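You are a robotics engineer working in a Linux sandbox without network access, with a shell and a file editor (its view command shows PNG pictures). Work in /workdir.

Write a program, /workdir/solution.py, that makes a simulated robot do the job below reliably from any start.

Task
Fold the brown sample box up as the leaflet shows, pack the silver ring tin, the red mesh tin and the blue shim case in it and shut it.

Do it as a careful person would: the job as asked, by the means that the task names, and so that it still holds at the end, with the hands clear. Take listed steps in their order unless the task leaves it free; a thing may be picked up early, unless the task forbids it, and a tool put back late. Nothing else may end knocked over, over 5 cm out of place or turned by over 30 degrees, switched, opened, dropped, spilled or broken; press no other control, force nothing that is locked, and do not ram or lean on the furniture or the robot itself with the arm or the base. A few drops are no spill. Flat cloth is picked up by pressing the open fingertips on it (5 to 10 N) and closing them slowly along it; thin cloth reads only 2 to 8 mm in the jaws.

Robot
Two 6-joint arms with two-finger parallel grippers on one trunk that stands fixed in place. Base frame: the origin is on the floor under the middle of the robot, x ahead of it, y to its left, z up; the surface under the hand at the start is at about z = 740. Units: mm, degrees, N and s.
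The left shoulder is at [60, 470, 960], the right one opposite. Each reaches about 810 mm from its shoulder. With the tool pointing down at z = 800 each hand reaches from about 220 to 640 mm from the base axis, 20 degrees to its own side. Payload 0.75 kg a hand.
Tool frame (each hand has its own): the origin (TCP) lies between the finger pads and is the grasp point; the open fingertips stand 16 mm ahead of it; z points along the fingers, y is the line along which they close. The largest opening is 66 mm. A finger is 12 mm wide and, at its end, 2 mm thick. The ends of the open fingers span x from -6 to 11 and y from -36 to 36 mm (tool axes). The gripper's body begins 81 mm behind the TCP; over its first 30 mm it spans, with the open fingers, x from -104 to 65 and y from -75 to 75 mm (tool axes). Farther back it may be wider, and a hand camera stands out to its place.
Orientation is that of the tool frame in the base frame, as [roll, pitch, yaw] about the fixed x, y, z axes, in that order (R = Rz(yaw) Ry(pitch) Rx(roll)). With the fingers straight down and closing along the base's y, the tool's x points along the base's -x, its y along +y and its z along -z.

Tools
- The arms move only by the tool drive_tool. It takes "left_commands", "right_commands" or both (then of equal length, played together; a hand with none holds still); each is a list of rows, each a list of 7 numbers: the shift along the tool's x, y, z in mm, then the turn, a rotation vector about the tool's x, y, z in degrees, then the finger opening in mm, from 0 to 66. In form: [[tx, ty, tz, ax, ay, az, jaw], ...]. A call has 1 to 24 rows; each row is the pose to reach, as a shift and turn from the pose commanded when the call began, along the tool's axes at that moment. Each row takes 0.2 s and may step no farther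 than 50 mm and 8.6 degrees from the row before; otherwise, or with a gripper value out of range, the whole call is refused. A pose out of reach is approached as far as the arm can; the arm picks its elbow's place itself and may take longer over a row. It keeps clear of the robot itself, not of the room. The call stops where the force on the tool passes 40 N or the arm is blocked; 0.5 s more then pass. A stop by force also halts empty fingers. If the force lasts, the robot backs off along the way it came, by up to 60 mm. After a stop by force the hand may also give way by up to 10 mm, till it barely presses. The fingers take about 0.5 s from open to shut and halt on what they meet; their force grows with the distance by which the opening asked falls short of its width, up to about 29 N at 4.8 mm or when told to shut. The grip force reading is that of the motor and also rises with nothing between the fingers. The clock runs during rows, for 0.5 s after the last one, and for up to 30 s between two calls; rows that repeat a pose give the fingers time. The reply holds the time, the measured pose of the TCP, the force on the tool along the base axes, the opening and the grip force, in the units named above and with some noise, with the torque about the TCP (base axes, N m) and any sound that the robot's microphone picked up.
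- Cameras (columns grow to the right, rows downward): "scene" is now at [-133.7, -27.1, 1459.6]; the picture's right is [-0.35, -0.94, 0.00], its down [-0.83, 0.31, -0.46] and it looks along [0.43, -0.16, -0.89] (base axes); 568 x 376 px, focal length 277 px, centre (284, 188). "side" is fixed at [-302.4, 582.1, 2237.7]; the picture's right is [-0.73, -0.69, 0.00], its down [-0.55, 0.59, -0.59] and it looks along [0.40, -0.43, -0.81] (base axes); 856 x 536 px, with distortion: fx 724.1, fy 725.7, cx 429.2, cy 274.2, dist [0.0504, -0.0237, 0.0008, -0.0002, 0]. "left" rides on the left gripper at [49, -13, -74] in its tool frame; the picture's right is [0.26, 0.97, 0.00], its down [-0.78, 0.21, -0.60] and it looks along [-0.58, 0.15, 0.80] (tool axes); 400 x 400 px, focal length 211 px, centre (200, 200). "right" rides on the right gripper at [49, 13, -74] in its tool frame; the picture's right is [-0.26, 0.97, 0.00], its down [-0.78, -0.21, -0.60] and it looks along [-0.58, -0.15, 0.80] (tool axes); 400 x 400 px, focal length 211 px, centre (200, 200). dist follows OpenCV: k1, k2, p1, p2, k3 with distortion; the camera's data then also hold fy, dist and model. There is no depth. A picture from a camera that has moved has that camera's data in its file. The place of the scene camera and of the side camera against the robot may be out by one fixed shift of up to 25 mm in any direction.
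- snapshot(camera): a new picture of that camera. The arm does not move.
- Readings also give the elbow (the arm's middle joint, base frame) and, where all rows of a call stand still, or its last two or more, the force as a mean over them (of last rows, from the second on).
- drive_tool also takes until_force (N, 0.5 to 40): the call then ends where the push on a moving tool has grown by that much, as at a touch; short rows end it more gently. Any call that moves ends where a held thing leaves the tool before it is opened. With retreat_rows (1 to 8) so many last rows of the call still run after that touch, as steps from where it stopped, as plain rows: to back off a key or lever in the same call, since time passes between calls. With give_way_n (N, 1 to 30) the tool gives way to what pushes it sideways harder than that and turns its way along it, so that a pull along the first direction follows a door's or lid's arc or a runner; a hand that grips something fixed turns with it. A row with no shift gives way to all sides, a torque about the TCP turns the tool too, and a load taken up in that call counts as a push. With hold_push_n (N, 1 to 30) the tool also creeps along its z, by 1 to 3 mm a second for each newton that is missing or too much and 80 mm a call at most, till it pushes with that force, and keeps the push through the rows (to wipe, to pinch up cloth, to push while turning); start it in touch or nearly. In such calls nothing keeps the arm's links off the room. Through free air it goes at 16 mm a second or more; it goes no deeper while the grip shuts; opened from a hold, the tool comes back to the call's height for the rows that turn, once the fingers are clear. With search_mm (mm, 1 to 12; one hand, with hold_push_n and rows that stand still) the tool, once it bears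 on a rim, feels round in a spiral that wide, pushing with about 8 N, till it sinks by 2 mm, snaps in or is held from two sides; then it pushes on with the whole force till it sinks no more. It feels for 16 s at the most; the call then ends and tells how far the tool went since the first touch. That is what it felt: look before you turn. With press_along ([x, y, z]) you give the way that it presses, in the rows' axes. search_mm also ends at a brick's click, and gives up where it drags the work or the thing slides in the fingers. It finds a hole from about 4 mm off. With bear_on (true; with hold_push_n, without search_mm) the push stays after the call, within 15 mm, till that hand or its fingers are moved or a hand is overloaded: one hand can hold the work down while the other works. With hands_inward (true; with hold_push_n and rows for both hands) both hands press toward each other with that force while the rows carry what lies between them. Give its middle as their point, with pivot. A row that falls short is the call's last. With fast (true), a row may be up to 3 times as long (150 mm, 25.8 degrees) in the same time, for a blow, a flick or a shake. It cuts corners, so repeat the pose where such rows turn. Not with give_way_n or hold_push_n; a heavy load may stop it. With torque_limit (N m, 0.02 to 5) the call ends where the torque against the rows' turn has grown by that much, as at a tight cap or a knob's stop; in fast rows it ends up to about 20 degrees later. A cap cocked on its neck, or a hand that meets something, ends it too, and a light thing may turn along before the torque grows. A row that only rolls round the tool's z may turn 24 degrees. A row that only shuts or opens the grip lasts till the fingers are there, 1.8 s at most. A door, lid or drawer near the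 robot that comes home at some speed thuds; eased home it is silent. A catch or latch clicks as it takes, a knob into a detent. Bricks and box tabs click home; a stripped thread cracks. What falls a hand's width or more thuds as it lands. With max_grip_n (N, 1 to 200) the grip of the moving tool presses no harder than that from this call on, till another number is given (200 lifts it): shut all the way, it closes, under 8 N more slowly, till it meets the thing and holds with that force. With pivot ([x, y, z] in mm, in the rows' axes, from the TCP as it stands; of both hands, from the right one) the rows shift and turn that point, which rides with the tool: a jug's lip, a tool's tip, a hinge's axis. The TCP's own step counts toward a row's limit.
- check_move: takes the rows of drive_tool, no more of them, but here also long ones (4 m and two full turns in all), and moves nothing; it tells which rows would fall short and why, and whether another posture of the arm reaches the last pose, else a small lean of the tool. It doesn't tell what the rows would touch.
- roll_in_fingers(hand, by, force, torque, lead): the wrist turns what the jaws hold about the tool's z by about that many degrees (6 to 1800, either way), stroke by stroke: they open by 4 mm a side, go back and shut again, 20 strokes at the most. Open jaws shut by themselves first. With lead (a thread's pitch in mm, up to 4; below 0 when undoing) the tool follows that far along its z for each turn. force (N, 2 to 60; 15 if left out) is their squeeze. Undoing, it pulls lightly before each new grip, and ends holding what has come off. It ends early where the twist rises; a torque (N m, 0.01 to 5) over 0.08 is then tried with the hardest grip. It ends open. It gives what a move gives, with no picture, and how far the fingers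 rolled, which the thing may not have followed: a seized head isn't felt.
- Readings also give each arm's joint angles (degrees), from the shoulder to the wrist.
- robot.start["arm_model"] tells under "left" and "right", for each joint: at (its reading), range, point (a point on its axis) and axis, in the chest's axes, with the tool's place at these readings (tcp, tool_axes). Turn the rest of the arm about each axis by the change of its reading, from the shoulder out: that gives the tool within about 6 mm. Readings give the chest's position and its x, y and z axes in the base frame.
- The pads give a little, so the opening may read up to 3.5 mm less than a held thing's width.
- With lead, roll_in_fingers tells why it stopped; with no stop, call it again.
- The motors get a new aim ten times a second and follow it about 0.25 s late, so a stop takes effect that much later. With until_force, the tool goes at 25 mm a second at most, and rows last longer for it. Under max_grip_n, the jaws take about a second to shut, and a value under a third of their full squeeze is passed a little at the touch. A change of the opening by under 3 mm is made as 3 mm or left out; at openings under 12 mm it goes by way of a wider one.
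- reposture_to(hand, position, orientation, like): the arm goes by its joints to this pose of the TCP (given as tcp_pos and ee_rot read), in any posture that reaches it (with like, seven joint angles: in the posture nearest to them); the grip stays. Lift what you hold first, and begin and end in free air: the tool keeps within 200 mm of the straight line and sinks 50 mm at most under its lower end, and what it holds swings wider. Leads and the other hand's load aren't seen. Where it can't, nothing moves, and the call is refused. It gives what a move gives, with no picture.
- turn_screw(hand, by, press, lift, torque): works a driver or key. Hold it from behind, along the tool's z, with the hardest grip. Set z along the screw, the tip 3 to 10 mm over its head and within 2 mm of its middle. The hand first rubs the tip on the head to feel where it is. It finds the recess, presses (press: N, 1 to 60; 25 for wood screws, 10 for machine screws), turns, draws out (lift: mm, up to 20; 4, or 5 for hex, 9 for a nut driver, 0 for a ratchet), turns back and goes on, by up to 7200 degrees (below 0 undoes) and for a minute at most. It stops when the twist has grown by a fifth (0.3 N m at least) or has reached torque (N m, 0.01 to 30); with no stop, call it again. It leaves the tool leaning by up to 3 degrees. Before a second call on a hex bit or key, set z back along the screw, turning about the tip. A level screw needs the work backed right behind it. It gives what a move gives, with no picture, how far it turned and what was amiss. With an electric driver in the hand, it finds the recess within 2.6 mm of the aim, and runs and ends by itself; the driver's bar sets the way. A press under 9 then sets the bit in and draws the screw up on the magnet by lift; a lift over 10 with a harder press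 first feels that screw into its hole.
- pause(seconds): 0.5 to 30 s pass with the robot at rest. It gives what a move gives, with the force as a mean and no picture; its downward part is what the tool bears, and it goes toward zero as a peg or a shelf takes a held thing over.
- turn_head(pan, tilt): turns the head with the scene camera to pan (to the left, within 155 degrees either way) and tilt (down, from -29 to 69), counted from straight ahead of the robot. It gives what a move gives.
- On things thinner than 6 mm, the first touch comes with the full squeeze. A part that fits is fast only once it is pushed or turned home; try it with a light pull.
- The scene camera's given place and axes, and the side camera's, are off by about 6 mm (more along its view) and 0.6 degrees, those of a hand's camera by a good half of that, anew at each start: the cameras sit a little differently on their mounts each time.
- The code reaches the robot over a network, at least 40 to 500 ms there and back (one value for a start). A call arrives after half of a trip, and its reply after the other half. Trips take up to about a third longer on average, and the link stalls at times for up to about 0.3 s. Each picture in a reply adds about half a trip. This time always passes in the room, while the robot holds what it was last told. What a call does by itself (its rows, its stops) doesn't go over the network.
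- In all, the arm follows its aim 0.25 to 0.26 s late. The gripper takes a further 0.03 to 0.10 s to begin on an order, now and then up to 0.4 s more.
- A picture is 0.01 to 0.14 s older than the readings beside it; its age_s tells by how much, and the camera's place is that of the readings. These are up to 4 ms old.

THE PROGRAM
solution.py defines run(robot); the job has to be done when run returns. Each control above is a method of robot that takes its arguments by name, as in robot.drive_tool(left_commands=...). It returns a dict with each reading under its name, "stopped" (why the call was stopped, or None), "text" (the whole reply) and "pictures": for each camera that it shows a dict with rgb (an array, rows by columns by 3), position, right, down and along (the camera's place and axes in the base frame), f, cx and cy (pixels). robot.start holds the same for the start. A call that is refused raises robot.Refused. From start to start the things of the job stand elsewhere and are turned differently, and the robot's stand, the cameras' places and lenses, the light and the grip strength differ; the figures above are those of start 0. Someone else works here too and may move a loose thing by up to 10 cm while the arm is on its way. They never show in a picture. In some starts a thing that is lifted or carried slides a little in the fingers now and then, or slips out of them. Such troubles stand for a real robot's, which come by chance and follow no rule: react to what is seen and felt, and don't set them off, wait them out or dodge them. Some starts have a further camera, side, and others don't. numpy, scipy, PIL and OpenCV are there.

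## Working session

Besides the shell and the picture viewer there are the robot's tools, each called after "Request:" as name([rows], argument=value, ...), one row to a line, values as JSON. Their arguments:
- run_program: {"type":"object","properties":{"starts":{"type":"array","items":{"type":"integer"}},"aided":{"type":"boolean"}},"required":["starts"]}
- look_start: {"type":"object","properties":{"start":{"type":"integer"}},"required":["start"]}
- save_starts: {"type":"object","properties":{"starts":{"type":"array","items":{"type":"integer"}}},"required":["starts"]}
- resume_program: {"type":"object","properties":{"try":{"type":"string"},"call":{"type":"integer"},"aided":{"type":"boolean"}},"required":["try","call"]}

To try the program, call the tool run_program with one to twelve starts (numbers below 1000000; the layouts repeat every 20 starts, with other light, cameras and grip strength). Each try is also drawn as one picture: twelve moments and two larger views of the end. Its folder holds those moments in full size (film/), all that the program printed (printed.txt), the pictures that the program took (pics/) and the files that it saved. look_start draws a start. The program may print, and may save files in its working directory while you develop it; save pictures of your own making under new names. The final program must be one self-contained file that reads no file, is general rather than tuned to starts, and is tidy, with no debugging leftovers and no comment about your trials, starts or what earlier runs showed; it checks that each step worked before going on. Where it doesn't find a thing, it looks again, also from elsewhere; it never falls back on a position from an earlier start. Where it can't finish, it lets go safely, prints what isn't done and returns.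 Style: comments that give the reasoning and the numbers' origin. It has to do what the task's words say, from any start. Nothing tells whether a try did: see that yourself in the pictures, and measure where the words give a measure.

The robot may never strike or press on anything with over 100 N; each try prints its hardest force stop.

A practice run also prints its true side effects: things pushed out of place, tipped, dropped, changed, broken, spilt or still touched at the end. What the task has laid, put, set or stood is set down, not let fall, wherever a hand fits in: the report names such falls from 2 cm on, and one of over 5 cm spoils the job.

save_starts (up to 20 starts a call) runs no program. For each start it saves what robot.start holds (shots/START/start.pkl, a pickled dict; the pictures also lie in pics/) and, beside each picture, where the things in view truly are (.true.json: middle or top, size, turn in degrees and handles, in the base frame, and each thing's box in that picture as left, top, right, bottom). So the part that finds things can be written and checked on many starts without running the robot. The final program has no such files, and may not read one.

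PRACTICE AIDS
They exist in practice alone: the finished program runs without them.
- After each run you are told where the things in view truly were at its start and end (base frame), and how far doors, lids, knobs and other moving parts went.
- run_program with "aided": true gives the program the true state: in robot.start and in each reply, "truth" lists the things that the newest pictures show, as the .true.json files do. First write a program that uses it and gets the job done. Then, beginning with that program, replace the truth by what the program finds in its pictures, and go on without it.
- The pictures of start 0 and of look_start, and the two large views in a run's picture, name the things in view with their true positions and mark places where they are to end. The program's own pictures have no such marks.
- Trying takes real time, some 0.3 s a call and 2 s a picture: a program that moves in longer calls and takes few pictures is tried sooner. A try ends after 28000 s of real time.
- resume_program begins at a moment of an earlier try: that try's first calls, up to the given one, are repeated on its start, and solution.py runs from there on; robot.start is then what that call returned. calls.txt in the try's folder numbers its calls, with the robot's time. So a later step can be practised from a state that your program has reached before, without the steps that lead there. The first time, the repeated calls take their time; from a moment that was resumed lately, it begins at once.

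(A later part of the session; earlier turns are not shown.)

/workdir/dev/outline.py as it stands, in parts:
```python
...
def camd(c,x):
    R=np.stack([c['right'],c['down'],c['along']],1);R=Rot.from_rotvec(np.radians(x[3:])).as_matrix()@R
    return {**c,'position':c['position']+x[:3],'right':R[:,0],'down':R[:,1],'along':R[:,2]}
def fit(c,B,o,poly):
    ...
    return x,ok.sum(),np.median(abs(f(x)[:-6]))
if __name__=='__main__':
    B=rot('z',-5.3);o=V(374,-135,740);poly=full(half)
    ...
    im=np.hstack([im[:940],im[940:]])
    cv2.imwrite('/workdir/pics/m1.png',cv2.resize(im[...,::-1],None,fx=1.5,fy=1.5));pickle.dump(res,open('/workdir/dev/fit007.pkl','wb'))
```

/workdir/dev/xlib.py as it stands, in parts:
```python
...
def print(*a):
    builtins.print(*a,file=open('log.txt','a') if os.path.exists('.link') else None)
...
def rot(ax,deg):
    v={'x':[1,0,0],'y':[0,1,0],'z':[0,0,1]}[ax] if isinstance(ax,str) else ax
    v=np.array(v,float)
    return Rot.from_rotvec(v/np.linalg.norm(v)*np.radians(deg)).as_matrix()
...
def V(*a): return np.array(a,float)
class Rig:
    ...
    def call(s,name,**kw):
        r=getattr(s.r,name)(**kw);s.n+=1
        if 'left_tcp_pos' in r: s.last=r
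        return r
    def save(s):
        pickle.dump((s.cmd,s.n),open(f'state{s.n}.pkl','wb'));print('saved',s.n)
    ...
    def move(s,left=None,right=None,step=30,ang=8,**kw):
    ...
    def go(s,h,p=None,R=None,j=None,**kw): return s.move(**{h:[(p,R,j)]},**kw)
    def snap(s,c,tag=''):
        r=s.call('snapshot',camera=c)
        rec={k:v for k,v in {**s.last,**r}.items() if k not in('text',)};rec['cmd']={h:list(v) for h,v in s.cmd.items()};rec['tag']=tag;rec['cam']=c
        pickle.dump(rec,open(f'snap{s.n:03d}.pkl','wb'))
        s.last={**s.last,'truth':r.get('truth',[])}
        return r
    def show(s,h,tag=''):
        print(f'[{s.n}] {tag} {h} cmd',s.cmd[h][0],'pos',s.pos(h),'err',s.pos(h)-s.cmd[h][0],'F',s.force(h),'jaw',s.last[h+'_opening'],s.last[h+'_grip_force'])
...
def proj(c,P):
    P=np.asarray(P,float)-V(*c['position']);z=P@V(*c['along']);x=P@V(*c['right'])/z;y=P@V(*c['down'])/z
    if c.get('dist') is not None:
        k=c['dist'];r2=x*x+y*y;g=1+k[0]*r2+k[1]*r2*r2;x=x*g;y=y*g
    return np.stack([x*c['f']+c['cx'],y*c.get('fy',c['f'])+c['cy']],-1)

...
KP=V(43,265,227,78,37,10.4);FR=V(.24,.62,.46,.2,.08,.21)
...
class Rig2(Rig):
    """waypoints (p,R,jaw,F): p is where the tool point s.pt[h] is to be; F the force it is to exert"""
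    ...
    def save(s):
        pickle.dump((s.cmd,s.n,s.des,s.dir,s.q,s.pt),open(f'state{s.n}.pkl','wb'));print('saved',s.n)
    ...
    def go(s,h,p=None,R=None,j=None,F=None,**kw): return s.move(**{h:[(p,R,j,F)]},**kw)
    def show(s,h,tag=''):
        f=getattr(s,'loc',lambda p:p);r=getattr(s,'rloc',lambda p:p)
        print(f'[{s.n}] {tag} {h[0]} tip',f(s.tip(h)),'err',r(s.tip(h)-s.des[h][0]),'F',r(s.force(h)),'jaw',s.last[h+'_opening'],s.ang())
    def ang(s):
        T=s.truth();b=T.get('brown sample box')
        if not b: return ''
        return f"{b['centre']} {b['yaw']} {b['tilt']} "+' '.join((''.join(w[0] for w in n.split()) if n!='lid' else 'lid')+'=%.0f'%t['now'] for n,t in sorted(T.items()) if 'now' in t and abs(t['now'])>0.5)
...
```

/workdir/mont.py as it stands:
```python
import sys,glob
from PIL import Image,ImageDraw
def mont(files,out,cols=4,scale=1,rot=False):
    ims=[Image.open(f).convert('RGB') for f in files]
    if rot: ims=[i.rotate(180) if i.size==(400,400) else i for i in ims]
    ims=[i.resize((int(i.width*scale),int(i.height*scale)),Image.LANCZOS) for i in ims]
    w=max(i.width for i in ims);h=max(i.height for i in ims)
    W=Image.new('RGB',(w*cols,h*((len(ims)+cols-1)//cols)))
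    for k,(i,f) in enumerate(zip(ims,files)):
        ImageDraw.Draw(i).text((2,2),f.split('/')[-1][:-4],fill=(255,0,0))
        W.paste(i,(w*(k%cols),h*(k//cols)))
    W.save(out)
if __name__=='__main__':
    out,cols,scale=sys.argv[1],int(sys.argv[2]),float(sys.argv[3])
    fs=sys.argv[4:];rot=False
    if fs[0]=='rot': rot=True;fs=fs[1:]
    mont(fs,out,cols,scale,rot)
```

```bash
cd /workdir; r=$(ls -d runs/* | tail -1); cat $r/log.txt | cut -c1-170;  python3 mont.py pics/m1.png 3 1 rot $(ls $r/pics/*right.png | tail -3)
```

```text
[5]  l tip [-1.2 39.5 19.5] err [-1.2 -0.5  3.5] F [-1.6  5.1  2.9] jaw 0.0 [336.0, -141.0, 741.0] -76.0 0 
[5]  r tip [  -0.1 -154.8   15.3] err [-0.1  0.2 -0.7] F [1.6 1.1 3.4] jaw 65.9 [336.0, -141.0, 741.0] -76.0 0 
touch left 747.8
[12]  l tip [-1.6 41.4  7.4] err [-1.   4.9 -0.4] F [ 0.3 -4.5 10.7] jaw 0.0 [335.0, -139.0, 741.0] -77.0 0 
touch right 744.3
[18]  r tip [  -2.1 -155.6    4.1] err [-2.1 -0.6 -0.2] F [2.9 0.2 1.9] jaw 65.5 [334.0, -139.0, 741.0] -77.0 0 
saved 19
[20] -150 r tip [  -1.9 -155.8    4.1] err [-1.9 -5.8 -0.1] F [-1.6 -5.5  7. ] jaw 65.9 [334.0, -139.0, 741.0] -77.0 0 
[21] -147 r tip [  -1.9 -155.7    4.2] err [-1.9 -8.7 -0.1] F [-5.3 -9.2 10.9] jaw 65.9 [334.0, -139.0, 741.0] -77.0 0 
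[22] -144 r tip [  -1.3 -155.1    4.2] err [ -1.3 -11.1  -0.1] F [-10.6 -10.3  12.7] jaw 65.9 [334.0, -139.0, 741.0] -77.0 0 
[23] -141 r tip [   0.3 -152.7    4.3] err [  0.3 -11.7   0. ] F [-10.3  -9.   12.5] jaw 65.9 [334.0, -139.0, 741.0] -77.0 0 
[24] -138 r tip [   1.7 -149.9    4.3] err [  1.7 -11.9   0. ] F [-7.9 -9.6 12.7] jaw 65.9 [334.0, -138.0, 741.0] -77.0 0 
[25] -135 r tip [   1.8 -149.6    4.1] err [  1.8 -14.6  -0.2] F [ -8.  -10.2  11.9] jaw 65.9 [334.0, -138.0, 741.0] -77.0 0 
[26] -132 r tip [   2.3 -149.2    4.1] err [  2.3 -17.2  -0.2] F [ -7.9 -12.7  15.4] jaw 65.9 [334.0, -138.0, 741.0] -77.0 0 
[27] -129 r tip [   2.7 -148.1    4. ] err [  2.7 -19.1  -0.3] F [ -8.9 -12.8  14.2] jaw 65.9 [334.0, -138.0, 741.0] -77.0 0 
[28] -126 r tip [   3.8 -140.7    4.2] err [  3.8 -14.7  -0.1] F [-6.2 -9.9 10.2] jaw 65.9 [334.0, -138.0, 741.0] -77.0 0 
[29] -123 r tip [   1.9 -130.2    4.4] err [ 1.9 -7.2  0.1] F [-6.6 -5.2  5.8] jaw 65.9 [334.0, -138.0, 741.0] -77.0 0 
[30] -120 r tip [   2.3 -128.6    4.3] err [ 2.3 -8.6  0. ] F [-7.6 -8.   6.8] jaw 65.9 [334.0, -138.0, 741.0] -77.0 0 
saved 31
[32] 1 r tip [   3.4 -128.2    4.3] err [ 3.4 -8.7 -1. ] F [-1.9 -4.7 -3. ] jaw 65.9 [334.0, -138.0, 741.0] -77.0 0 
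[33] 2 r tip [   3.4 -127.6    6. ] err [ 3.4 -8.6 -0.3] F [-0.7 -5.1 -5.9] jaw 65.9 [334.0, -138.0, 741.0] -77.0 0 
[34] 3 r tip [   3.3 -127.6    6.2] err [ 3.3 -9.1 -1.1] F [ 0.6 -5.6 -5.5] jaw 65.9 [334.0, -138.0, 741.0] -77.0 0 
[35] 5 r tip [   3.5 -127.2    8. ] err [ 3.5 -9.7 -1.3] F [ 1.4 -5.5 -7.1] jaw 65.9 [334.0, -138.0, 741.0] -76.0 0 rs=3
[36] 8 r tip [   3.6 -126.9   11. ] err [  3.6 -10.9  -1.2] F [ 1.4 -6.2 -7. ] jaw 65.9 [334.0, -138.0, 741.0] -76.0 0 rs=7
[37] 12 r tip [   3.5 -126.2   14.4] err [  3.5 -12.2  -1.9] F [ 1.1 -6.2 -8.4] jaw 65.9 [334.0, -138.0, 741.0] -76.0 0 rs=11
[38] 16 r tip [   3.4 -125.2   17.3] err [  3.4 -13.2  -3. ] F [ 1.  -7.3 -8.9] jaw 65.9 [334.0, -137.0, 742.0] -76.0 0 rs=15
```

View /workdir/pics/m1.png

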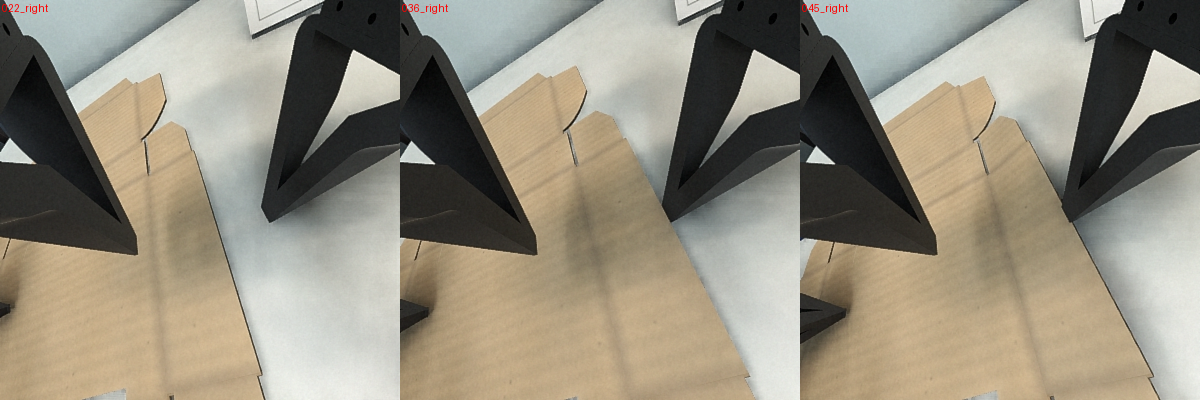

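```bash
cd /workdir; cat > solution.py <<'E'
import sys; sys.path.insert(0,'/workdir/dev')
from xlib import *
def run(robot):
    g=Rig2(robot,'/workdir/runs/009_start0/state31.pkl')
    B=rot('z',13.6);o=V(334,-138,740);W=lambda *p:o+B@V(*p);g.loc=lambda p:B.T@(p-o);g.rloc=lambda p:B.T@p
    g.snap('scene')
    zr=4.2;dv=6
    g.move(right=[(W(0,-120+z/2,zr+z),None,None,(0,0,0)) for z in (1,2,3,5,8,12,16,20)]);g.show('right')
    def arc(a,r=32): return W(0,-91.5+dv-r*np.cos(np.radians(a)),zr+r*np.sin(np.radians(a)))
    g.go('right',arc(30),step=3);g.show('right')
    a0=30
    for a in (40,60,90,110,130,150):
        g.move(right=[(arc(b),) for b in range(a0,a+1,5)]);g.show('right',f'at {a}')
        a0=max(a-60,15)
        g.move(right=[(arc(b),) for b in range(a,a0-1,-5)]);g.show('right',f'back')
        g.call('pause',seconds=5);g.show('right','wait')
    g.snap('right');g.snap('scene')
    g.call('pause',seconds=30);g.show('right','wait')
    g.call('pause',seconds=30);g.show('right','wait')
E
```

```text
(no output)
```

Request:
resume_program(try="runs/009_start0", call=31, aided=true)

```text
start 0: the program ran to its end; ended at 172 s after 25 calls; force stops 1, the hardest at 44 N; side effects: sample box is still touched; picture: runs/010_start0/film.png
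truly, at the start (base frame, mm): brown sample box middle [336.0, -141.0, 741.0], turned -76.0 degrees; silver ring tin middle [269.0, 116.0, 749.0], turned -93.0 degrees; brown sample box inside top [338.0, -141.0, 743.0], turned -76.0 degrees; red mesh tin middle [301.0, -361.0, 749.0], turned -104.0 degrees; blue shim case middle [430.0, 79.0, 749.0], turned -66.0 degrees; brown sample box left back ear middle [398.0, -10.0, 741.0], turned to 0.0 degrees (shut 90.0, open 0.0); brown sample box left side middle [310.0, -31.0, 741.0], turned to 0.0 degrees (shut 90.0, open 0.0); brown sample box left lid wing middle [486.0, 1.0, 741.0], turned to 0.0 degrees (shut 90.0, open 0.0); brown sample box left front ear middle [220.0, -53.0, 741.0], turned to -0.0 degrees (shut 90.0, open 0.0); brown sample box back wall middle [425.0, -120.0, 741.0], turned to -0.0 degrees (shut 90.0, open 0.0); brown sample box right side middle [363.0, -251.0, 741.0], turned to 0.0 degrees (shut 90.0, open 0.0); brown sample box right back ear middle [450.0, -230.0, 741.0], turned to 0.0 degrees (shut 90.0, open 0.0); brown sample box lid middle [508.0, -100.0, 741.0], turned to -0.0 degrees (shut 90.0, open 0.0); brown sample box right front ear middle [272.0, -273.0, 741.0], turned to -0.0 degrees (shut 90.0, open 0.0); brown sample box front wall middle [248.0, -162.0, 741.0], turned to -0.0 degrees (shut 90.0, open 0.0); brown sample box wall top middle [224.0, -168.0, 741.0], turned to -0.0 degrees (shut 90.0, open 0.0)
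truly, at the end (base frame, mm): brown sample box middle [335.0, -132.0, 742.0], turned -76.0 degrees; silver ring tin middle [269.0, 116.0, 749.0], turned -93.0 degrees; brown sample box inside top [336.0, -132.0, 743.0], turned -76.0 degrees; red mesh tin middle [301.0, -361.0, 749.0], turned -104.0 degrees; blue shim case middle [430.0, 79.0, 749.0], turned -66.0 degrees; brown sample box left side middle [307.0, -22.0, 742.0], turned to 0.0 degrees (shut 90.0, open 0.0); brown sample box right side middle [362.0, -239.0, 752.0], turned to 28.3 degrees (shut 90.0, open 0.0); brown sample box back wall middle [423.0, -110.0, 741.0], turned to -0.0 degrees (shut 90.0, open 0.0); brown sample box left back ear middle [394.0, 0.0, 742.0], turned to 0.0 degrees (shut 90.0, open 0.0); brown sample box front wall middle [247.0, -154.0, 742.0], turned to 0.0 degrees (shut 90.0, open 0.0); brown sample box right front ear middle [272.0, -262.0, 752.0], turned to 0.0 degrees (shut 90.0, open 0.0); brown sample box right back ear middle [449.0, -217.0, 752.0], turned to 0.0 degrees (shut 90.0, open 0.0); brown sample box left front ear middle [217.0, -45.0, 742.0], turned to 0.0 degrees (shut 90.0, open 0.0); brown sample box wall top middle [223.0, -161.0, 742.0], turned to -0.0 degrees (shut 90.0, open 0.0); brown sample box inner wall middle [199.0, -167.0, 742.0], turned to -0.0 degrees (shut 90.0, open 0.0); brown sample box lid middle [506.0, -89.0, 741.0], turned to 0.0 degrees (shut 90.0, open 0.0)
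truly, parts that move: brown sample box left back ear turns from 90 (shut) to 0 (open) degrees: 0 at the start, 0 to 0 on the way, 0 at the end; brown sample box left side turns from 90 (shut) to 0 (open) degrees: 0 at the start, 0 to 0 on the way, 0 at the end; brown sample box left lid wing turns from 90 (shut) to 0 (open) degrees: 0 at the start, 0 to 0 on the way, 0 at the end; brown sample box left front ear turns from 90 (shut) to 0 (open) degrees: -0 at the start, -0 to -0 on the way, 0 at the end; brown sample box back wall turns from 90 (shut) to 0 (open) degrees: -0 at the start, -0 to -0 on the way, -0 at the end; brown sample box right side turns from 90 (shut) to 0 (open) degrees: 0 at the start, 0 to 51.3 on the way, 28.3 at the end; brown sample box right back ear turns from 90 (shut) to 0 (open) degrees: 0 at the start, 0 to 0 on the way, 0 at the end; brown sample box lid turns from 90 (shut) to 0 (open) degrees: -0 at the start, -0 to -0 on the way, 0 at the end
```

```bash
cd /workdir; r=$(ls -d runs/* | tail -1); cat $r/log.txt | cut -c1-170;  python3 mont.py pics/m1.png 3 1 rot $(ls $r/pics/*right.png | tail -1) $(ls $r/pics/*scene.png | tail -1)
```

```text
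[33]  r tip [   4.5 -127.3   20.7] err [  4.5 -17.3  -3.5] F [-0.2 -8.9 -7.7] jaw 65.9 [334.0, -137.0, 741.0] -77.0 0 rs=20
[34]  r tip [   4.8 -127.7   18.3] err [  4.8 -14.4  -1.9] F [-3.1 -8.2  3.3] jaw 65.9 [333.0, -137.0, 741.0] -77.0 0 rs=16
[35] at 40 r tip [   4.4 -126.2   21.9] err [  4.4 -16.2  -2.9] F [-1.5 -8.  -7.6] jaw 65.9 [333.0, -137.0, 741.0] -77.0 0 rs=22
[36] back r tip [   4.1 -128.7   12.2] err [  4.1 -12.3  -0.3] F [ 0.9 -5.6  5.2] jaw 65.9 [333.0, -136.0, 741.0] -77.0 0 rs=8
[37] wait r tip [   3.8 -128.8   11.6] err [  3.8 -12.4  -0.9] F [ 0.5 -5.3  3.3] jaw 65.9 [333.0, -136.0, 741.0] -77.0 0 rs=7
[38] at 60 r tip [   3.  -121.9   29. ] err [  3.  -20.4  -2.9] F [ -3.9 -11.3  -3.1] jaw 65.9 [333.0, -136.0, 741.0] -77.0 0 rs=33
[39] back r tip [   3.9 -128.1   12.7] err [  3.9 -11.7   0.2] F [ 1.6 -6.8  5.6] jaw 65.9 [333.0, -136.0, 741.0] -77.0 0 rs=9
[40] wait r tip [   3.7 -128.2   12.1] err [  3.7 -11.8  -0.4] F [ 1.7 -5.6  5. ] jaw 65.9 [333.0, -136.0, 741.0] -77.0 0 rs=8
[41] at 90 r tip [   6.9 -111.3   39.1] err [  6.9 -25.8   2.9] F [-11.1 -18.1  11.7] jaw 65.9 [334.0, -134.0, 741.0] -76.0 0 rs=51
[42] back r tip [   8.2 -124.    21.9] err [  8.2 -10.8   1.7] F [ 4.5 -4.8  6.1] jaw 65.9 [334.0, -134.0, 741.0] -76.0 0 rs=21
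[43] wait r tip [   7.4 -124.7   21.1] err [  7.4 -11.5   0.9] F [ 3.6 -4.6  4.7] jaw 65.9 [334.0, -134.0, 741.0] -76.0 0 rs=20
  !! 44 ['stopped in row 17 (right hand): the force on the tool passed its limit at 44 N (the readings are from after th']
[44] at 110 r tip [   9.5 -102.4   44.2] err [  9.5 -27.8   9.9] F [2.7 1.3 0.9] jaw 65.9 [335.0, -132.0, 741.0] -76.0 0 rs=28
[45] back r tip [   1.8 -107.4   32.6] err [ 1.8 -1.4  3.9] F [1.1 1.7 3.7] jaw 65.9 [335.0, -132.0, 742.0] -76.0 0 rs=28
[46] wait r tip [   0.7 -107.9   31.7] err [ 0.7 -1.8  3. ] F [0.8 0.  1.8] jaw 65.9 [335.0, -132.0, 742.0] -76.0 0 rs=28
[47] at 130 r tip [  3.4 -66.5  33.3] err [ 3.4 -1.6  4.6] F [-6.1 -3.1  3.1] jaw 65.9 [335.0, -132.0, 742.0] -76.0 0 rs=28
[48] back r tip [  2.6 -97.2  39.3] err [ 2.6 -0.7  5.1] F [ 6.9  2.2 -2.3] jaw 65.9 [335.0, -132.0, 742.0] -76.0 0 rs=28
[49] wait r tip [  2.2 -97.7  39.3] err [ 2.2 -1.2  5.1] F [ 4.8  1.8 -1.7] jaw 65.9 [335.0, -132.0, 742.0] -76.0 0 rs=28
[50] at 150 r tip [  2.8 -60.2  24.7] err [ 2.8 -2.4  4.5] F [-5.6 -3.2  3.9] jaw 65.9 [335.0, -132.0, 742.0] -76.0 0 rs=28
[51] back r tip [  1.7 -87.9  41.1] err [ 1.7 -2.4  4.9] F [ 6.2  3.9 -5.1] jaw 65.9 [335.0, -132.0, 742.0] -76.0 0 rs=28
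[52] wait r tip [  1.4 -88.3  41.3] err [ 1.4 -2.8  5.1] F [ 4.7  2.3 -2.5] jaw 65.9 [335.0, -132.0, 742.0] -76.0 0 rs=28
[55] wait r tip [  1.5 -89.3  42.8] err [ 1.5 -3.8  6.6] F [ 1.2  1.7 -1.4] jaw 65.9 [335.0, -132.0, 742.0] -76.0 0 rs=28
[56] wait r tip [  1.8 -89.7  43.8] err [ 1.8 -4.2  7.6] F [ 0.8  0.6 -1.6] jaw 65.9 [335.0, -132.0, 742.0] -76.0 0 rs=28
```

```bash
cd /workdir; cat > solution.py <<'E'
import sys; sys.path.insert(0,'/workdir/dev')
from xlib import *
def run(robot):
    g=Rig2(robot,'/workdir/runs/009_start0/state31.pkl')
    B=rot('z',13.6);o=V(334,-137,740);W=lambda *p:o+B@V(*p);g.loc=lambda p:B.T@(p-o);g.rloc=lambda p:B.T@p
    g.snap('scene')
    zr=4.2;dv=6
    def arc(a,r=30): return W(0,-91.5+dv-r*np.cos(np.radians(a)),zr+r*np.sin(np.radians(a)))
    def rad(a,f): return B@V(0,f*np.cos(np.radians(a)),-f*np.sin(np.radians(a)))
    g.move(right=[(arc(a,43),None,None,rad(a-10,4)) for a in range(0,51,5)]);g.show('right')
    g.go('right',arc(45,56),F=(0,0,0),step=8);g.show('right')
    g.move(right=[(W(0,-140,zr+5),),(W(0,-115,zr+5),)],step=8);g.show('right')
    a0=15
    for a in (60,80,100,120,140):
        g.move(right=[(arc(b),) for b in range(a0,a+1,5)]);g.show('right',f'at {a}')
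        a0=max(a-65,15)
        g.move(right=[(arc(b),) for b in range(a,a0-1,-5)]);g.show('right',f'back')
        g.call('pause',seconds=5);g.show('right','wait')
    g.snap('right');g.snap('scene')
    g.call('pause',seconds=30);g.show('right','wait');g.save()
E
```

```text
(no output)
```

Request:
resume_program(try="runs/009_start0", call=31, aided=true)

```text
start 0: the program ran to its end; ended at 137 s after 22 calls; force stops 0; side effects: sample box is still touched; sample box right side is still touched; picture: runs/011_start0/film.png
truly, at the start (base frame, mm): brown sample box middle [336.0, -141.0, 741.0], turned -76.0 degrees; silver ring tin middle [269.0, 116.0, 749.0], turned -93.0 degrees; brown sample box inside top [338.0, -141.0, 743.0], turned -76.0 degrees; red mesh tin middle [301.0, -361.0, 749.0], turned -104.0 degrees; blue shim case middle [430.0, 79.0, 749.0], turned -66.0 degrees; brown sample box left back ear middle [398.0, -10.0, 741.0], turned to 0.0 degrees (shut 90.0, open 0.0); brown sample box left side middle [310.0, -31.0, 741.0], turned to 0.0 degrees (shut 90.0, open 0.0); brown sample box left lid wing middle [486.0, 1.0, 741.0], turned to 0.0 degrees (shut 90.0, open 0.0); brown sample box left front ear middle [220.0, -53.0, 741.0], turned to -0.0 degrees (shut 90.0, open 0.0); brown sample box back wall middle [425.0, -120.0, 741.0], turned to -0.0 degrees (shut 90.0, open 0.0); brown sample box right side middle [363.0, -251.0, 741.0], turned to 0.0 degrees (shut 90.0, open 0.0); brown sample box right back ear middle [450.0, -230.0, 741.0], turned to 0.0 degrees (shut 90.0, open 0.0); brown sample box lid middle [508.0, -100.0, 741.0], turned to -0.0 degrees (shut 90.0, open 0.0); brown sample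 box right front ear middle [272.0, -273.0, 741.0], turned to -0.0 degrees (shut 90.0, open 0.0); brown sample box front wall middle [248.0, -162.0, 741.0], turned to -0.0 degrees (shut 90.0, open 0.0); brown sample box wall top middle [224.0, -168.0, 741.0], turned to -0.0 degrees (shut 90.0, open 0.0)
truly, at the end (base frame, mm): brown sample box middle [334.0, -136.0, 741.0], turned -76.0 degrees; silver ring tin middle [269.0, 116.0, 749.0], turned -93.0 degrees; brown sample box inside top [336.0, -136.0, 743.0], turned -76.0 degrees; red mesh tin middle [301.0, -361.0, 749.0], turned -104.0 degrees; blue shim case middle [430.0, 79.0, 749.0], turned -66.0 degrees; brown sample box right side middle [356.0, -229.0, 763.0], turned to 81.0 degrees (shut 90.0, open 0.0); brown sample box left side middle [307.0, -26.0, 742.0], turned to 0.3 degrees (shut 90.0, open 0.0); brown sample box right front ear middle [266.0, -251.0, 763.0], turned to -1.1 degrees (shut 90.0, open 0.0); brown sample box back wall middle [422.0, -115.0, 741.0], turned to 0.0 degrees (shut 90.0, open 0.0); brown sample box right back ear middle [444.0, -208.0, 763.0], turned to -1.1 degrees (shut 90.0, open 0.0); brown sample box left back ear middle [395.0, -6.0, 742.0], turned to 0.0 degrees (shut 90.0, open 0.0); brown sample box front wall middle [246.0, -158.0, 742.0], turned to 0.0 degrees (shut 90.0, open 0.0); brown sample box left front ear middle [217.0, -48.0, 742.0], turned to 0.0 degrees (shut 90.0, open 0.0); brown sample box wall top middle [222.0, -164.0, 742.0], turned to -0.0 degrees (shut 90.0, open 0.0); brown sample box inner wall middle [198.0, -169.0, 742.0], turned to -0.0 degrees (shut 90.0, open 0.0); brown sample box lid middle [505.0, -95.0, 742.0], turned to -0.0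 degrees (shut 90.0, open 0.0)
truly, parts that move: brown sample box left back ear turns from 90 (shut) to 0 (open) degrees: 0 at the start, 0 to 0 on the way, 0 at the end; brown sample box left side turns from 90 (shut) to 0 (open) degrees: 0 at the start, 0 to 0.3 on the way, 0.3 at the end; brown sample box left lid wing turns from 90 (shut) to 0 (open) degrees: 0 at the start, 0 to 0 on the way, 0 at the end; brown sample box left front ear turns from 90 (shut) to 0 (open) degrees: -0 at the start, -0 to -0 on the way, 0 at the end; brown sample box back wall turns from 90 (shut) to 0 (open) degrees: -0 at the start, -0 to 0.1 on the way, 0 at the end; brown sample box right side turns from 90 (shut) to 0 (open) degrees: 0 at the start, 0 to 136 on the way, 81 at the end; brown sample box right back ear turns from 90 (shut) to 0 (open) degrees: 0 at the start, -2.2 to 0 on the way, -1.1 at the end; brown sample box lid turns from 90 (shut) to 0 (open) degrees: -0 at the start, -0 to -0 on the way, -0 at the end
```

```bash
cd /workdir; r=$(ls -d runs/* | tail -1); cat $r/log.txt | cut -c1-170;  python3 mont.py pics/m1.png 3 1 rot $(ls $r/pics/*right.png | tail -1) $(ls $r/pics/*scene.png | tail -1)
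```

```text
[33]  r tip [  -2.7 -118.7   35. ] err [-2.7 -5.6 -2.2] F [-2.9 -8.2 -3.9] jaw 65.9 [333.0, -137.0, 741.0] -77.0 0 rs=43
[34]  r tip [  -0.8 -125.9   43.9] err [-0.8 -0.8  0.1] F [ 4.8  1.3 -3.9] jaw 65.9 [333.0, -137.0, 741.0] -77.0 0 rs=17
[35]  r tip [   1.4 -121.7    7.3] err [ 1.4 -6.7 -1.9] F [-6.  -5.6  3.6] jaw 65.9 [333.0, -137.0, 741.0] -77.0 0 rs=22
[36] at 60 r tip [  -0.4 -108.9   26.3] err [-0.4 -8.4 -3.9] F [-1.3 -4.1 -8. ] jaw 65.9 [333.0, -137.0, 742.0] -77.0 0 rs=53
[37] back r tip [  -1.  -116.6   11.4] err [-1.  -2.1 -0.6] F [ 2.2 -0.5  3.1] jaw 65.9 [333.0, -137.0, 741.0] -77.0 0 rs=32
[38] wait r tip [  -1.7 -116.7   10.6] err [-1.7 -2.2 -1.4] F [ 0.4 -0.8  2.6] jaw 65.9 [333.0, -137.0, 741.0] -77.0 0 rs=31
[39] at 80 r tip [  -1.9 -101.    28.9] err [ -1.9 -10.3  -4.8] F [-3.2 -6.8 -6.3] jaw 65.9 [334.0, -136.0, 741.0] -77.0 0 rs=66
[40] back r tip [  -1.6 -114.7   11.7] err [-1.6 -0.2 -0.3] F [2.1 1.  3.4] jaw 65.9 [334.0, -136.0, 741.0] -77.0 0 rs=34
[41] wait r tip [  -2.2 -115.1   11.1] err [-2.2 -0.6 -0.9] F [0.9 0.7 3.4] jaw 65.9 [334.0, -136.0, 741.0] -77.0 0 rs=34
[42] at 100 r tip [ -0.2 -88.5  32. ] err [-0.2 -8.2 -1.8] F [-9.4 -7.7  3.8] jaw 65.9 [334.0, -136.0, 741.0] -76.0 0 rs=93
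[43] back r tip [  -0.5 -109.2   22. ] err [-0.5  0.9  0.6] F [1.2 0.3 3.6] jaw 65.9 [334.0, -136.0, 741.0] -76.0 0 rs=49
[44] wait r tip [  -1.6 -109.6   20.9] err [-1.6  0.5 -0.5] F [ 1.4 -0.   2.2] jaw 65.9 [334.0, -136.0, 741.0] -76.0 0 rs=48
[45] at 120 r tip [  2.  -77.4  29.4] err [ 2.  -6.9 -0.8] F [-7.3 -6.3  4.8] jaw 65.9 [334.0, -136.0, 741.0] -76.0 0 rs=117
[46] back r tip [  -0.7 -102.8   28.6] err [-0.7 -0.  -0.1] F [0.6 1.  2.4] jaw 65.9 [334.0, -136.0, 741.0] -76.0 0 rs=63
[47] wait r tip [  -1.4 -103.1   27.9] err [-1.4 -0.4 -0.8] F [0.5 0.5 2.4] jaw 65.9 [334.0, -136.0, 741.0] -76.0 0 rs=62
[48] at 140 r tip [  3.3 -69.5  25.2] err [ 3.3 -7.   1.7] F [-9.4 -8.2  9.1] jaw 65.9 [334.0, -136.0, 741.0] -76.0 0 rbe=-2 rfe=-2 rs=136
[49] back r tip [  0.4 -93.7  33.9] err [ 0.4 -0.4  0.8] F [ 5.   2.  -4.4] jaw 65.9 [334.0, -136.0, 741.0] -76.0 0 rbe=-1 rfe=-1 rs=84
[50] wait r tip [  0.1 -94.6  33.8] err [ 0.1 -1.3  0.7] F [ 3.4  1.7 -2.3] jaw 65.9 [334.0, -136.0, 741.0] -76.0 0 rbe=-1 rfe=-1 rs=82
[53] wait r tip [ -0.6 -95.5  35.2] err [-0.6 -2.3  2.1] F [ 0.6 -0.  -0.9] jaw 65.9 [334.0, -136.0, 741.0] -76.0 0 rbe=-1 rfe=-1 rs=81
saved 53
```

```bash
cd /workdir; cat > solution.py <<'E'
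import sys; sys.path.insert(0,'/workdir/dev')
from xlib import *
def run(robot):
    g=Rig2(robot,'/workdir/runs/011_start0/state53.pkl')
    B=rot('z',13.6);o=V(334,-136,740);W=lambda *p:o+B@V(*p);g.loc=lambda p:B.T@(p-o);g.rloc=lambda p:B.T@p
    g.snap('scene')
    zr=4.2;dv=6
    def arc(a,r=30): return W(0,-91.5+dv-r*np.cos(np.radians(a)),zr+r*np.sin(np.radians(a)))
    def back(a):
        g.move(right=[(arc(b),) for b in range(a,29,-10)]);g.show('right',f'back')
        g.call('pause',seconds=3);print(g.ang())
        g.call('pause',seconds=20);print(g.ang())
    back(70)
    for a,t in ((140,0),(140,10),(140,30),(160,0),(160,10),(175,10),(175,30)):
        g.move(right=[(arc(b),) for b in range(30,a+1,5)]);g.show('right',f'at {a} {t}')
        if t: g.call('pause',seconds=t);g.show('right','held')
        back(a)
    g.save()
E
```

```text
(no output)
```

Request:
resume_program(try="runs/011_start0", call=53, aided=true)

```text
start 0: the program ran to its end; ended at 499 s after 41 calls; force stops 0; side effects: sample box is still touched; picture: runs/012_start0/film.png
truly, at the start (base frame, mm): brown sample box middle [336.0, -141.0, 741.0], turned -76.0 degrees; silver ring tin middle [269.0, 116.0, 749.0], turned -93.0 degrees; brown sample box inside top [338.0, -141.0, 743.0], turned -76.0 degrees; red mesh tin middle [301.0, -361.0, 749.0], turned -104.0 degrees; blue shim case middle [430.0, 79.0, 749.0], turned -66.0 degrees; brown sample box left back ear middle [398.0, -10.0, 741.0], turned to 0.0 degrees (shut 90.0, open 0.0); brown sample box left side middle [310.0, -31.0, 741.0], turned to 0.0 degrees (shut 90.0, open 0.0); brown sample box left lid wing middle [486.0, 1.0, 741.0], turned to 0.0 degrees (shut 90.0, open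 0.0); brown sample box left front ear middle [220.0, -53.0, 741.0], turned to -0.0 degrees (shut 90.0, open 0.0); brown sample box back wall middle [425.0, -120.0, 741.0], turned to -0.0 degrees (shut 90.0, open 0.0); brown sample box right side middle [363.0, -251.0, 741.0], turned to 0.0 degrees (shut 90.0, open 0.0); brown sample box right back ear middle [450.0, -230.0, 741.0], turned to 0.0 degrees (shut 90.0, open 0.0); brown sample box lid middle [508.0, -100.0, 741.0], turned to -0.0 degrees (shut 90.0, open 0.0); brown sample box right front ear middle [272.0, -273.0, 741.0], turned to -0.0 degrees (shut 90.0, open 0.0); brown sample box front wall middle [248.0, -162.0, 741.0], turned to -0.0 degrees (shut 90.0, open 0.0); brown sample box wall top middle [224.0, -168.0, 741.0], turned to -0.0 degrees (shut 90.0, open 0.0)
truly, at the end (base frame, mm): brown sample box middle [338.0, -133.0, 741.0], turned -74.0 degrees; silver ring tin middle [269.0, 116.0, 749.0], turned -93.0 degrees; brown sample box inside top [340.0, -133.0, 743.0], turned -74.0 degrees; red mesh tin middle [301.0, -361.0, 749.0], turned -104.0 degrees; blue shim case middle [430.0, 79.0, 749.0], turned -66.0 degrees; brown sample box right side middle [362.0, -219.0, 763.0], turned to 96.6 degrees (shut 90.0, open 0.0); brown sample box left side middle [307.0, -25.0, 742.0], turned to 0.3 degrees (shut 90.0, open 0.0); brown sample box right front ear middle [286.0, -261.0, 765.0], turned to -45.3 degrees (shut 90.0, open 0.0); brown sample box right back ear middle [447.0, -213.0, 765.0], turned to -45.3 degrees (shut 90.0, open 0.0); brown sample box back wall middle [425.0, -109.0, 741.0], turned to 0.0 degrees (shut 90.0, open 0.0); brown sample box left back ear middle [394.0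, 0.0, 742.0], turned to 0.0 degrees (shut 90.0, open 0.0); brown sample box front wall middle [251.0, -158.0, 742.0], turned to 0.0 degrees (shut 90.0, open 0.0); brown sample box left front ear middle [218.0, -50.0, 742.0], turned to -0.0 degrees (shut 90.0, open 0.0); brown sample box wall top middle [227.0, -165.0, 742.0], turned to -0.0 degrees (shut 90.0, open 0.0); brown sample box inner wall middle [203.0, -172.0, 742.0], turned to 0.0 degrees (shut 90.0, open 0.0); brown sample box lid middle [507.0, -85.0, 742.0], turned to -0.0 degrees (shut 90.0, open 0.0)
truly, parts that move: brown sample box left back ear turns from 90 (shut) to 0 (open) degrees: 0 at the start, 0 to 0 on the way, 0 at the end; brown sample box left side turns from 90 (shut) to 0 (open) degrees: 0 at the start, 0 to 0.3 on the way, 0.3 at the end; brown sample box left lid wing turns from 90 (shut) to 0 (open) degrees: 0 at the start, 0 to 0 on the way, 0 at the end; brown sample box left front ear turns from 90 (shut) to 0 (open) degrees: -0 at the start, -0 to -0 on the way, -0 at the end; brown sample box back wall turns from 90 (shut) to 0 (open) degrees: -0 at the start, -0 to 0.1 on the way, 0 at the end; brown sample box right side turns from 90 (shut) to 0 (open) degrees: 0 at the start, 0 to 161.3 on the way, 96.6 at the end; brown sample box right back ear turns from 90 (shut) to 0 (open) degrees: 0 at the start, -78.9 to 0 on the way, -45.3 at the end; brown sample box lid turns from 90 (shut) to 0 (open) degrees: -0 at the start, -0 to -0 on the way, -0 at the end
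```

```bash
cd /workdir; r=$(ls -d runs/* | tail -1); cat $r/log.txt | sed 's/\[33[0-9].0, -13[0-9].0, 74[12].0\] -7..0 0//' | cut -c1-170
```

```text
[55] back r tip [  -0.8 -111.6   18.9] err [-0.8 -0.1 -0.3] F [1.6 1.4 3.8] jaw 65.9  rbe=-1 rfe=-1 rs=72
 rbe=-1 rfe=-1 rs=72
 rbe=-1 rfe=-1 rs=72
[58] at 140 0 r tip [  0.5 -68.5  25.4] err [ 0.5 -6.   2. ] F [-10.3  -8.8  11.2] jaw 65.9  rbe=-7 rfe=-7 rs=139
[59] back r tip [  -1.2 -110.7   18.5] err [-1.2  0.8 -0.7] F [1.5 0.4 3.9] jaw 65.9  rbe=-1 rfe=-1 rs=76
 rbe=-1 rfe=-1 rs=76
 rbe=-1 rfe=-1 rs=76
[62] at 140 10 r tip [  1.6 -69.1  25.7] err [ 1.6 -6.6  2.2] F [-9.  -9.6 10.7] jaw 65.9  rbe=-5 rfe=-5 rs=138
[63] held r tip [  2.4 -67.8  24.8] err [ 2.4 -5.2  1.3] F [-6.6 -6.7  7.5] jaw 65.9  rbe=-12 rfe=-12 rs=140
[64] back r tip [  -0.7 -111.6   19.3] err [-0.7 -0.1  0.1] F [0.3 0.4 3.1] jaw 65.9  rbe=-1 rfe=-1 rs=84
 rbe=-1 rfe=-1 rs=84
 rbe=-1 rfe=-1 rs=84
[67] at 140 30 r tip [  1.7 -68.3  25.5] err [ 1.7 -5.8  2. ] F [-7.8 -9.5 10.8] jaw 65.9  rbe=-7 rfe=-7 rs=139
[68] held r tip [  3.4 -66.4  23.9] err [ 3.4 -3.9  0.5] F [-4.5 -7.1  8.3] jaw 65.9  rbe=-19 rfe=-19 rs=143
[69] back r tip [  -0.3 -111.2   19.4] err [-0.3  0.3  0.2] F [1.7 0.8 2.7] jaw 65.9  rbe=-7 rfe=-7 rs=85
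 rbe=-7 rfe=-7 rs=85
 rbe=-7 rfe=-7 rs=85
[73] at 160 0 r tip [  1.3 -64.8  21.4] err [ 1.3 -7.5  6.9] F [-14.9 -13.4  23.4] jaw 65.8  rbe=-33 rfe=-34 rs=149
[74] back r tip [  -0.5 -110.3   18.7] err [-0.5  1.2 -0.5] F [2.  1.1 2.6] jaw 65.9  rbe=-26 rfe=-26 rs=88
 rbe=-26 rfe=-26 rs=88
 rbe=-26 rfe=-26 rs=88
[78] at 160 10 r tip [  2.5 -63.4  19.5] err [ 2.5 -6.   5. ] F [-8.7 -8.1 15.2] jaw 65.8  rbe=-53 rfe=-53 rs=154
[79] held r tip [  3.  -61.9  17.4] err [ 3.  -4.6  2.9] F [-6.7 -7.7 10.7] jaw 65.9  rbe=-71 rfe=-71 rs=158
[80] back r tip [  -0.4 -110.4   19.4] err [-0.4  1.1  0.2] F [1.6 0.5 3.6] jaw 65.9  rbe=-40 rfe=-40 rs=95
 rbe=-40 rfe=-40 rs=95
 rbe=-40 rfe=-40 rs=95
[84] at 175 10 r tip [  1.4 -61.3  16. ] err [ 1.4 -5.7  9.2] F [-15.6 -14.1  27.9] jaw 65.9  rbe=-79 rfe=-79 rs=161
[85] held r tip [  3.  -60.4  16. ] err [ 3.  -4.8  9.2] F [-14.  -12.8  24.6] jaw 65.7  rbe=-79 rfe=-79 rs=161
[86] back r tip [  -0.9 -109.6   21. ] err [-0.9  0.5 -0.4] F [1.8 1.3 3.2] jaw 65.9  rbe=-45 rfe=-45 rs=96
 rbe=-45 rfe=-45 rs=96
 rbe=-45 rfe=-45 rs=96
[90] at 175 30 r tip [  1.6 -62.3  15.5] err [ 1.6 -6.6  8.7] F [-15.8 -14.8  27.4] jaw 65.9  rbe=-79 rfe=-79 rs=161
[91] held r tip [  5.2 -60.8  15.6] err [ 5.2 -5.2  8.8] F [-10.4 -11.6  22.7] jaw 65.7  rbe=-79 rfe=-79 rs=161
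[92] back r tip [  -0.5 -109.9   21.2] err [-0.5  0.2 -0.2] F [1.4 0.8 2.3] jaw 65.9  rbe=-45 rfe=-45 rs=97
 rbe=-45 rfe=-45 rs=97
 rbe=-45 rfe=-45 rs=97
saved 94
```

```bash
cd /workdir
cat > dev/ba.py <<'E'
import sys;sys.path.insert(0,'/workdir/dev')
from outline import *
from scipy.sparse import lil_matrix
half=np.array([(-159,0),(-159,33),(-162,35),(-162,65),(-159,67),(-159,88),(-112,89),(-112,93),(-120,93.5),(-120,122),(-104,133),(-66,133),(-66,134.7),(66,134.7),(66,133),(100,133),(114.5,122),(114.5,94),(117,88),(121,98),(128,107),(138,114),(152,119),(220,119),(233,88),(240,87),(240,84),(275,72),(275,0)],float)
slot=np.array([(-66,33),(-66,68),(-58,68),(-58,33)],float)[::-1]
creases=[((u,-80),(u,80)) for u in(-69,69.2,112.3,240.1)]+[((-60,v),(60,v)) for v in(91.5,-91.5)]+[((125,v),(225,v)) for v in(87,-87)]+[((u,97*s),(u,130*s)) for u in(-65.7,65.7) for s in(1,-1)]
def edges(X):
    h=X[:len(half)];s=X[len(half):];E=[]
    for i in range(len(h)-1):
        a,b=h[i],h[i+1]
        if i==0: a=b*[1,0]
        if i==len(h)-2: b=a*[1,0]
        E+=[(a,b),(b*[1,-1],a*[1,-1])]
    for a,b in zip(s,np.roll(s,-1,0)): E+=[(a,b),(b*[1,-1],a*[1,-1])]
    return np.array(E)
X0=np.vstack([half,slot]);E0=edges(X0)
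EI=[];EF=[]
for i,(a,b) in enumerate(E0):
    L=np.linalg.norm(b-a)
    if L>7:
        for s in np.linspace(2.5,L-2.5,int((L-5)/3)+1): EI.append(i);EF.append(s/L)
EI=np.array(EI);EF=np.array(EF)[:,None]
def pts(X):
    E=edges(X);a,b=E[EI,0],E[EI,1];t=(b-a)/np.linalg.norm(b-a,axis=1)[:,None];return a+(b-a)*EF,np.c_[-t[:,1],t[:,0]]
CP=[];CN=[]
for a,b in np.array(creases,float):
    L=np.linalg.norm(b-a);t=(b-a)/L
    for s in np.arange(0,L,4): CP.append(a+t*s);CN.append([-t[1],t[0]])
CP=np.array(CP);CN=np.array(CN)
def measure(c,k,B,o,X,rng):
    im=c['rgb'].astype(float);ch=(im[...,0]-im[...,2])/(im.sum(2)+30);br=im.sum(2)/3
    P,N=pts(X);P3=np.c_[P,0*P[:,0]]@B.T+o;N3=np.c_[N,0*P[:,0]]@B.T
    Z=np.where(((k['position']-P3)*N3).sum(1)>0,0,3);P3[:,2]+=Z
    def nrm(P3,N3):
        q=proj(k,P3);t=proj(k,P3+np.cross(N3,[0,0,1])*.1)-q;n=np.c_[t[:,1],-t[:,0]];n/=np.linalg.norm(n,axis=1)[:,None]
        sc=((proj(k,P3+N3*.1)-q)*n).sum(1)*10;return q,n*np.sign(sc)[:,None],abs(sc)
    def peak(g,s):
        j=g.argmax(1);jj=np.clip(j,1,g.shape[1]-2);a,b,d=[g[np.arange(len(j)),jj+e] for e in(-1,0,1)]
        return s[jj]+(s[1]-s[0])*.5*(a-d)/np.minimum(a-2*b+d,-1e-6),np.where(j==jj,b,0)
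    q,n,sc=nrm(P3,N3);s=np.arange(-rng-3,rng+3.01,.5);S=q[:,None]+s[None,:,None]*n[:,None]
    C=mc(ch,[S[...,1],S[...,0]],order=1,cval=np.nan);Bv=mc(br,[S[...,1],S[...,0]],order=1,cval=np.nan)
    g=np.nan_to_num(C[:,2:-10]+C[:,4:-8]-C[:,8:-4]-C[:,10:-2]);off,m=peak(g,s[6:-6])
    ok=(m>.08)&(Bv[:,-1]>110)&(Bv[:,0]>90)&((P3-k['position'])@k['along']>20)
    A=(ok,Z,q+off[:,None]*n,n)
    P3=np.c_[CP,0*CP[:,0]+3]@B.T+o;N3=np.c_[CN,0*CP[:,0]]@B.T;q,n,sc=nrm(P3,N3)
    s=np.arange(-9,9.01,.5);T3=np.cross(N3,[0,0,1]);Bv=0
    for w in(-2,0,2):
        S=proj(k,P3[:,None]+s[None,:,None]*N3[:,None]+w*T3[:,None]);Bv=Bv+mc(br,[S[...,1],S[...,0]],order=1,cval=np.nan)/3
    from scipy.ndimage import gaussian_filter1d as gf
    G=gf(Bv,2,axis=1);g=np.nan_to_num((G[:,:-18]+G[:,18:])/2/G[:,9:-9]-1);off,m=peak(g,s[9:-9])
    ok=(m>.03)&(Bv.min(1)>90)&(sc>.45)&((P3-k['position'])@k['along']>20)
    return A,(ok,proj(k,P3+off[:,None]*N3),n)
if __name__=='__main__':
    old=pickle.load(open('/workdir/dev/fit007.pkl','rb'));B=rot('z',-5.3);o=V(374,-135,740)
    fs=[f for f in old if old[f][1]>110];cs=[]
    for f in fs: r=pickle.load(open(f,'rb'));cs.append(r['pictures'][r['cam']])
    xs=np.array([old[f][0] for f in fs]);X=X0.copy();nX=X.size
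    for it,rng in enumerate((6,5,4,3,3)):
        M=[measure(c,camd(c,x),B,o,X,rng) for c,x in zip(cs,xs)]
        def res(z):
            X=z[:nX].reshape(-1,2);P,N=pts(X);out=[(X-X0).ravel()/6]
            for c,x,(A,C) in zip(cs,z[nX:].reshape(-1,6),M):
                k=camd(c,x);ok,Z,T,n=A
                e=((proj(k,np.c_[P,Z][ok]@B.T+o)-T[ok])*n[ok]).sum(1);ok,T,n=C
                e2=((proj(k,np.c_[CP,0*CP[:,0]+3][ok]@B.T+o)-T[ok])*n[ok]).sum(1)
                out.append(np.r_[e,e2*.7,x[:3]/20,x[3:]/8])
            return out
        z=np.r_[X.ravel(),xs.ravel()];L=[len(a) for a in res(z)];S=lil_matrix((sum(L),len(z)));S[:,:nX]=1;a=L[0]
        for i,l in enumerate(L[1:]): S[a:a+l,nX+6*i:nX+6*i+6]=1;a+=l
        from scipy.optimize._numdiff import approx_derivative as ad
        for _ in range(4):
            f=lambda z:np.concatenate(res(z));e=f(z);J=ad(f,z,sparsity=S,method='2-point').toarray();w=1/(1+(e/.7)**2)
            z=z-np.linalg.solve(J.T@(J*w[:,None]),J.T@(w*e))
        X=z[:nX].reshape(-1,2);xs=z[nX:].reshape(-1,6);print(it,np.median(abs(e)),len(e),sum(m[1][0].sum() for m in M))
    print(X.round(1).tolist());pickle.dump((X,dict(zip(fs,xs))),open('/workdir/dev/ba007.pkl','wb'))
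    U,Vv=np.meshgrid(np.arange(290,-180,-.25),np.arange(145,-145,-.25),indexing='ij');acc=wt=0
    for c,x in zip(cs,xs):
        k=camd(c,x);P=np.stack([U,Vv,0*U+3],-1)@B.T+o;q=proj(k,P).astype('f4')
        im=cv2.remap(c['rgb'],q[...,0],q[...,1],cv2.INTER_CUBIC).astype('f4')
        dark=cv2.morphologyEx((c['rgb'].max(2)<85).astype('u1'),cv2.MORPH_OPEN,np.ones((5,5)));good=cv2.erode(1-dark,np.ones((13,13)),borderValue=0).astype('f4')
        d=P-k['position'];w=cv2.remap(good,q[...,0],q[...,1],1)*(abs(d[...,2])/(d**2).sum(-1)**1.5*1e4)**3*(d@k['along']>0)
        acc=acc+im*w[...,None];wt=wt+w
    acc=acc+acc[:,::-1];wt=wt+wt[:,::-1];im=(acc/(wt[...,None]+1e-12)).clip(0,255).astype('u1')[:,:600].copy()
    for u in range(-170,290,10):
        for v in range(0,150,10): im[int((290-u)*4),int((145-v)*4)-1:int((145-v)*4)+1]=(255,0,0)
    for p in X: cv2.circle(im,(int((145-p[1])*4),int((290-p[0])*4)),2,(0,0,255),-1)
    cv2.imwrite('/workdir/pics/m1.png',np.hstack([im[:940],im[940:]])[...,::-1])
E
time python3 dev/ba.py
```

```text
0 0.11959568937131748 11087 4341
1 0.11298260673849878 11270 4333
2 0.11051659003365925 11326 4341
3 0.109978857903179 11367 4341
4 0.10934768483259073 11367 4343
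[[-159.0, 0.0], [-159.1, 33.0], [-162.0, 35.0], [-162.0, 65.0], [-159.2, 67.0], [-158.9, 85.6], [-112.0, 88.7], [-111.9, 94.9], [-120.8, 95.2], [-120.8, 122.3], [-100.8, 132.4], [-66.0, 132.2], [-66.0, 134.2], [66.0, 134.2], [66.0, 132.3], [97.0, 132.3], [116.6, 122.5], [116.4, 94.0], [119.8, 87.3], [123.1, 97.1], [130.5, 105.4], [142.1, 113.6], [157.9, 121.7], [220.4, 121.7], [233.2, 88.7], [239.9, 86.7], [239.5, 82.5], [275.1, 70.3], [275.0, 0.0], [-59.3, 31.9], [-59.3, 69.0], [-64.3, 68.7], [-64.2, 31.9]]
real	0m22.547s
user	0m21.537s
sys	0m2.032s
```

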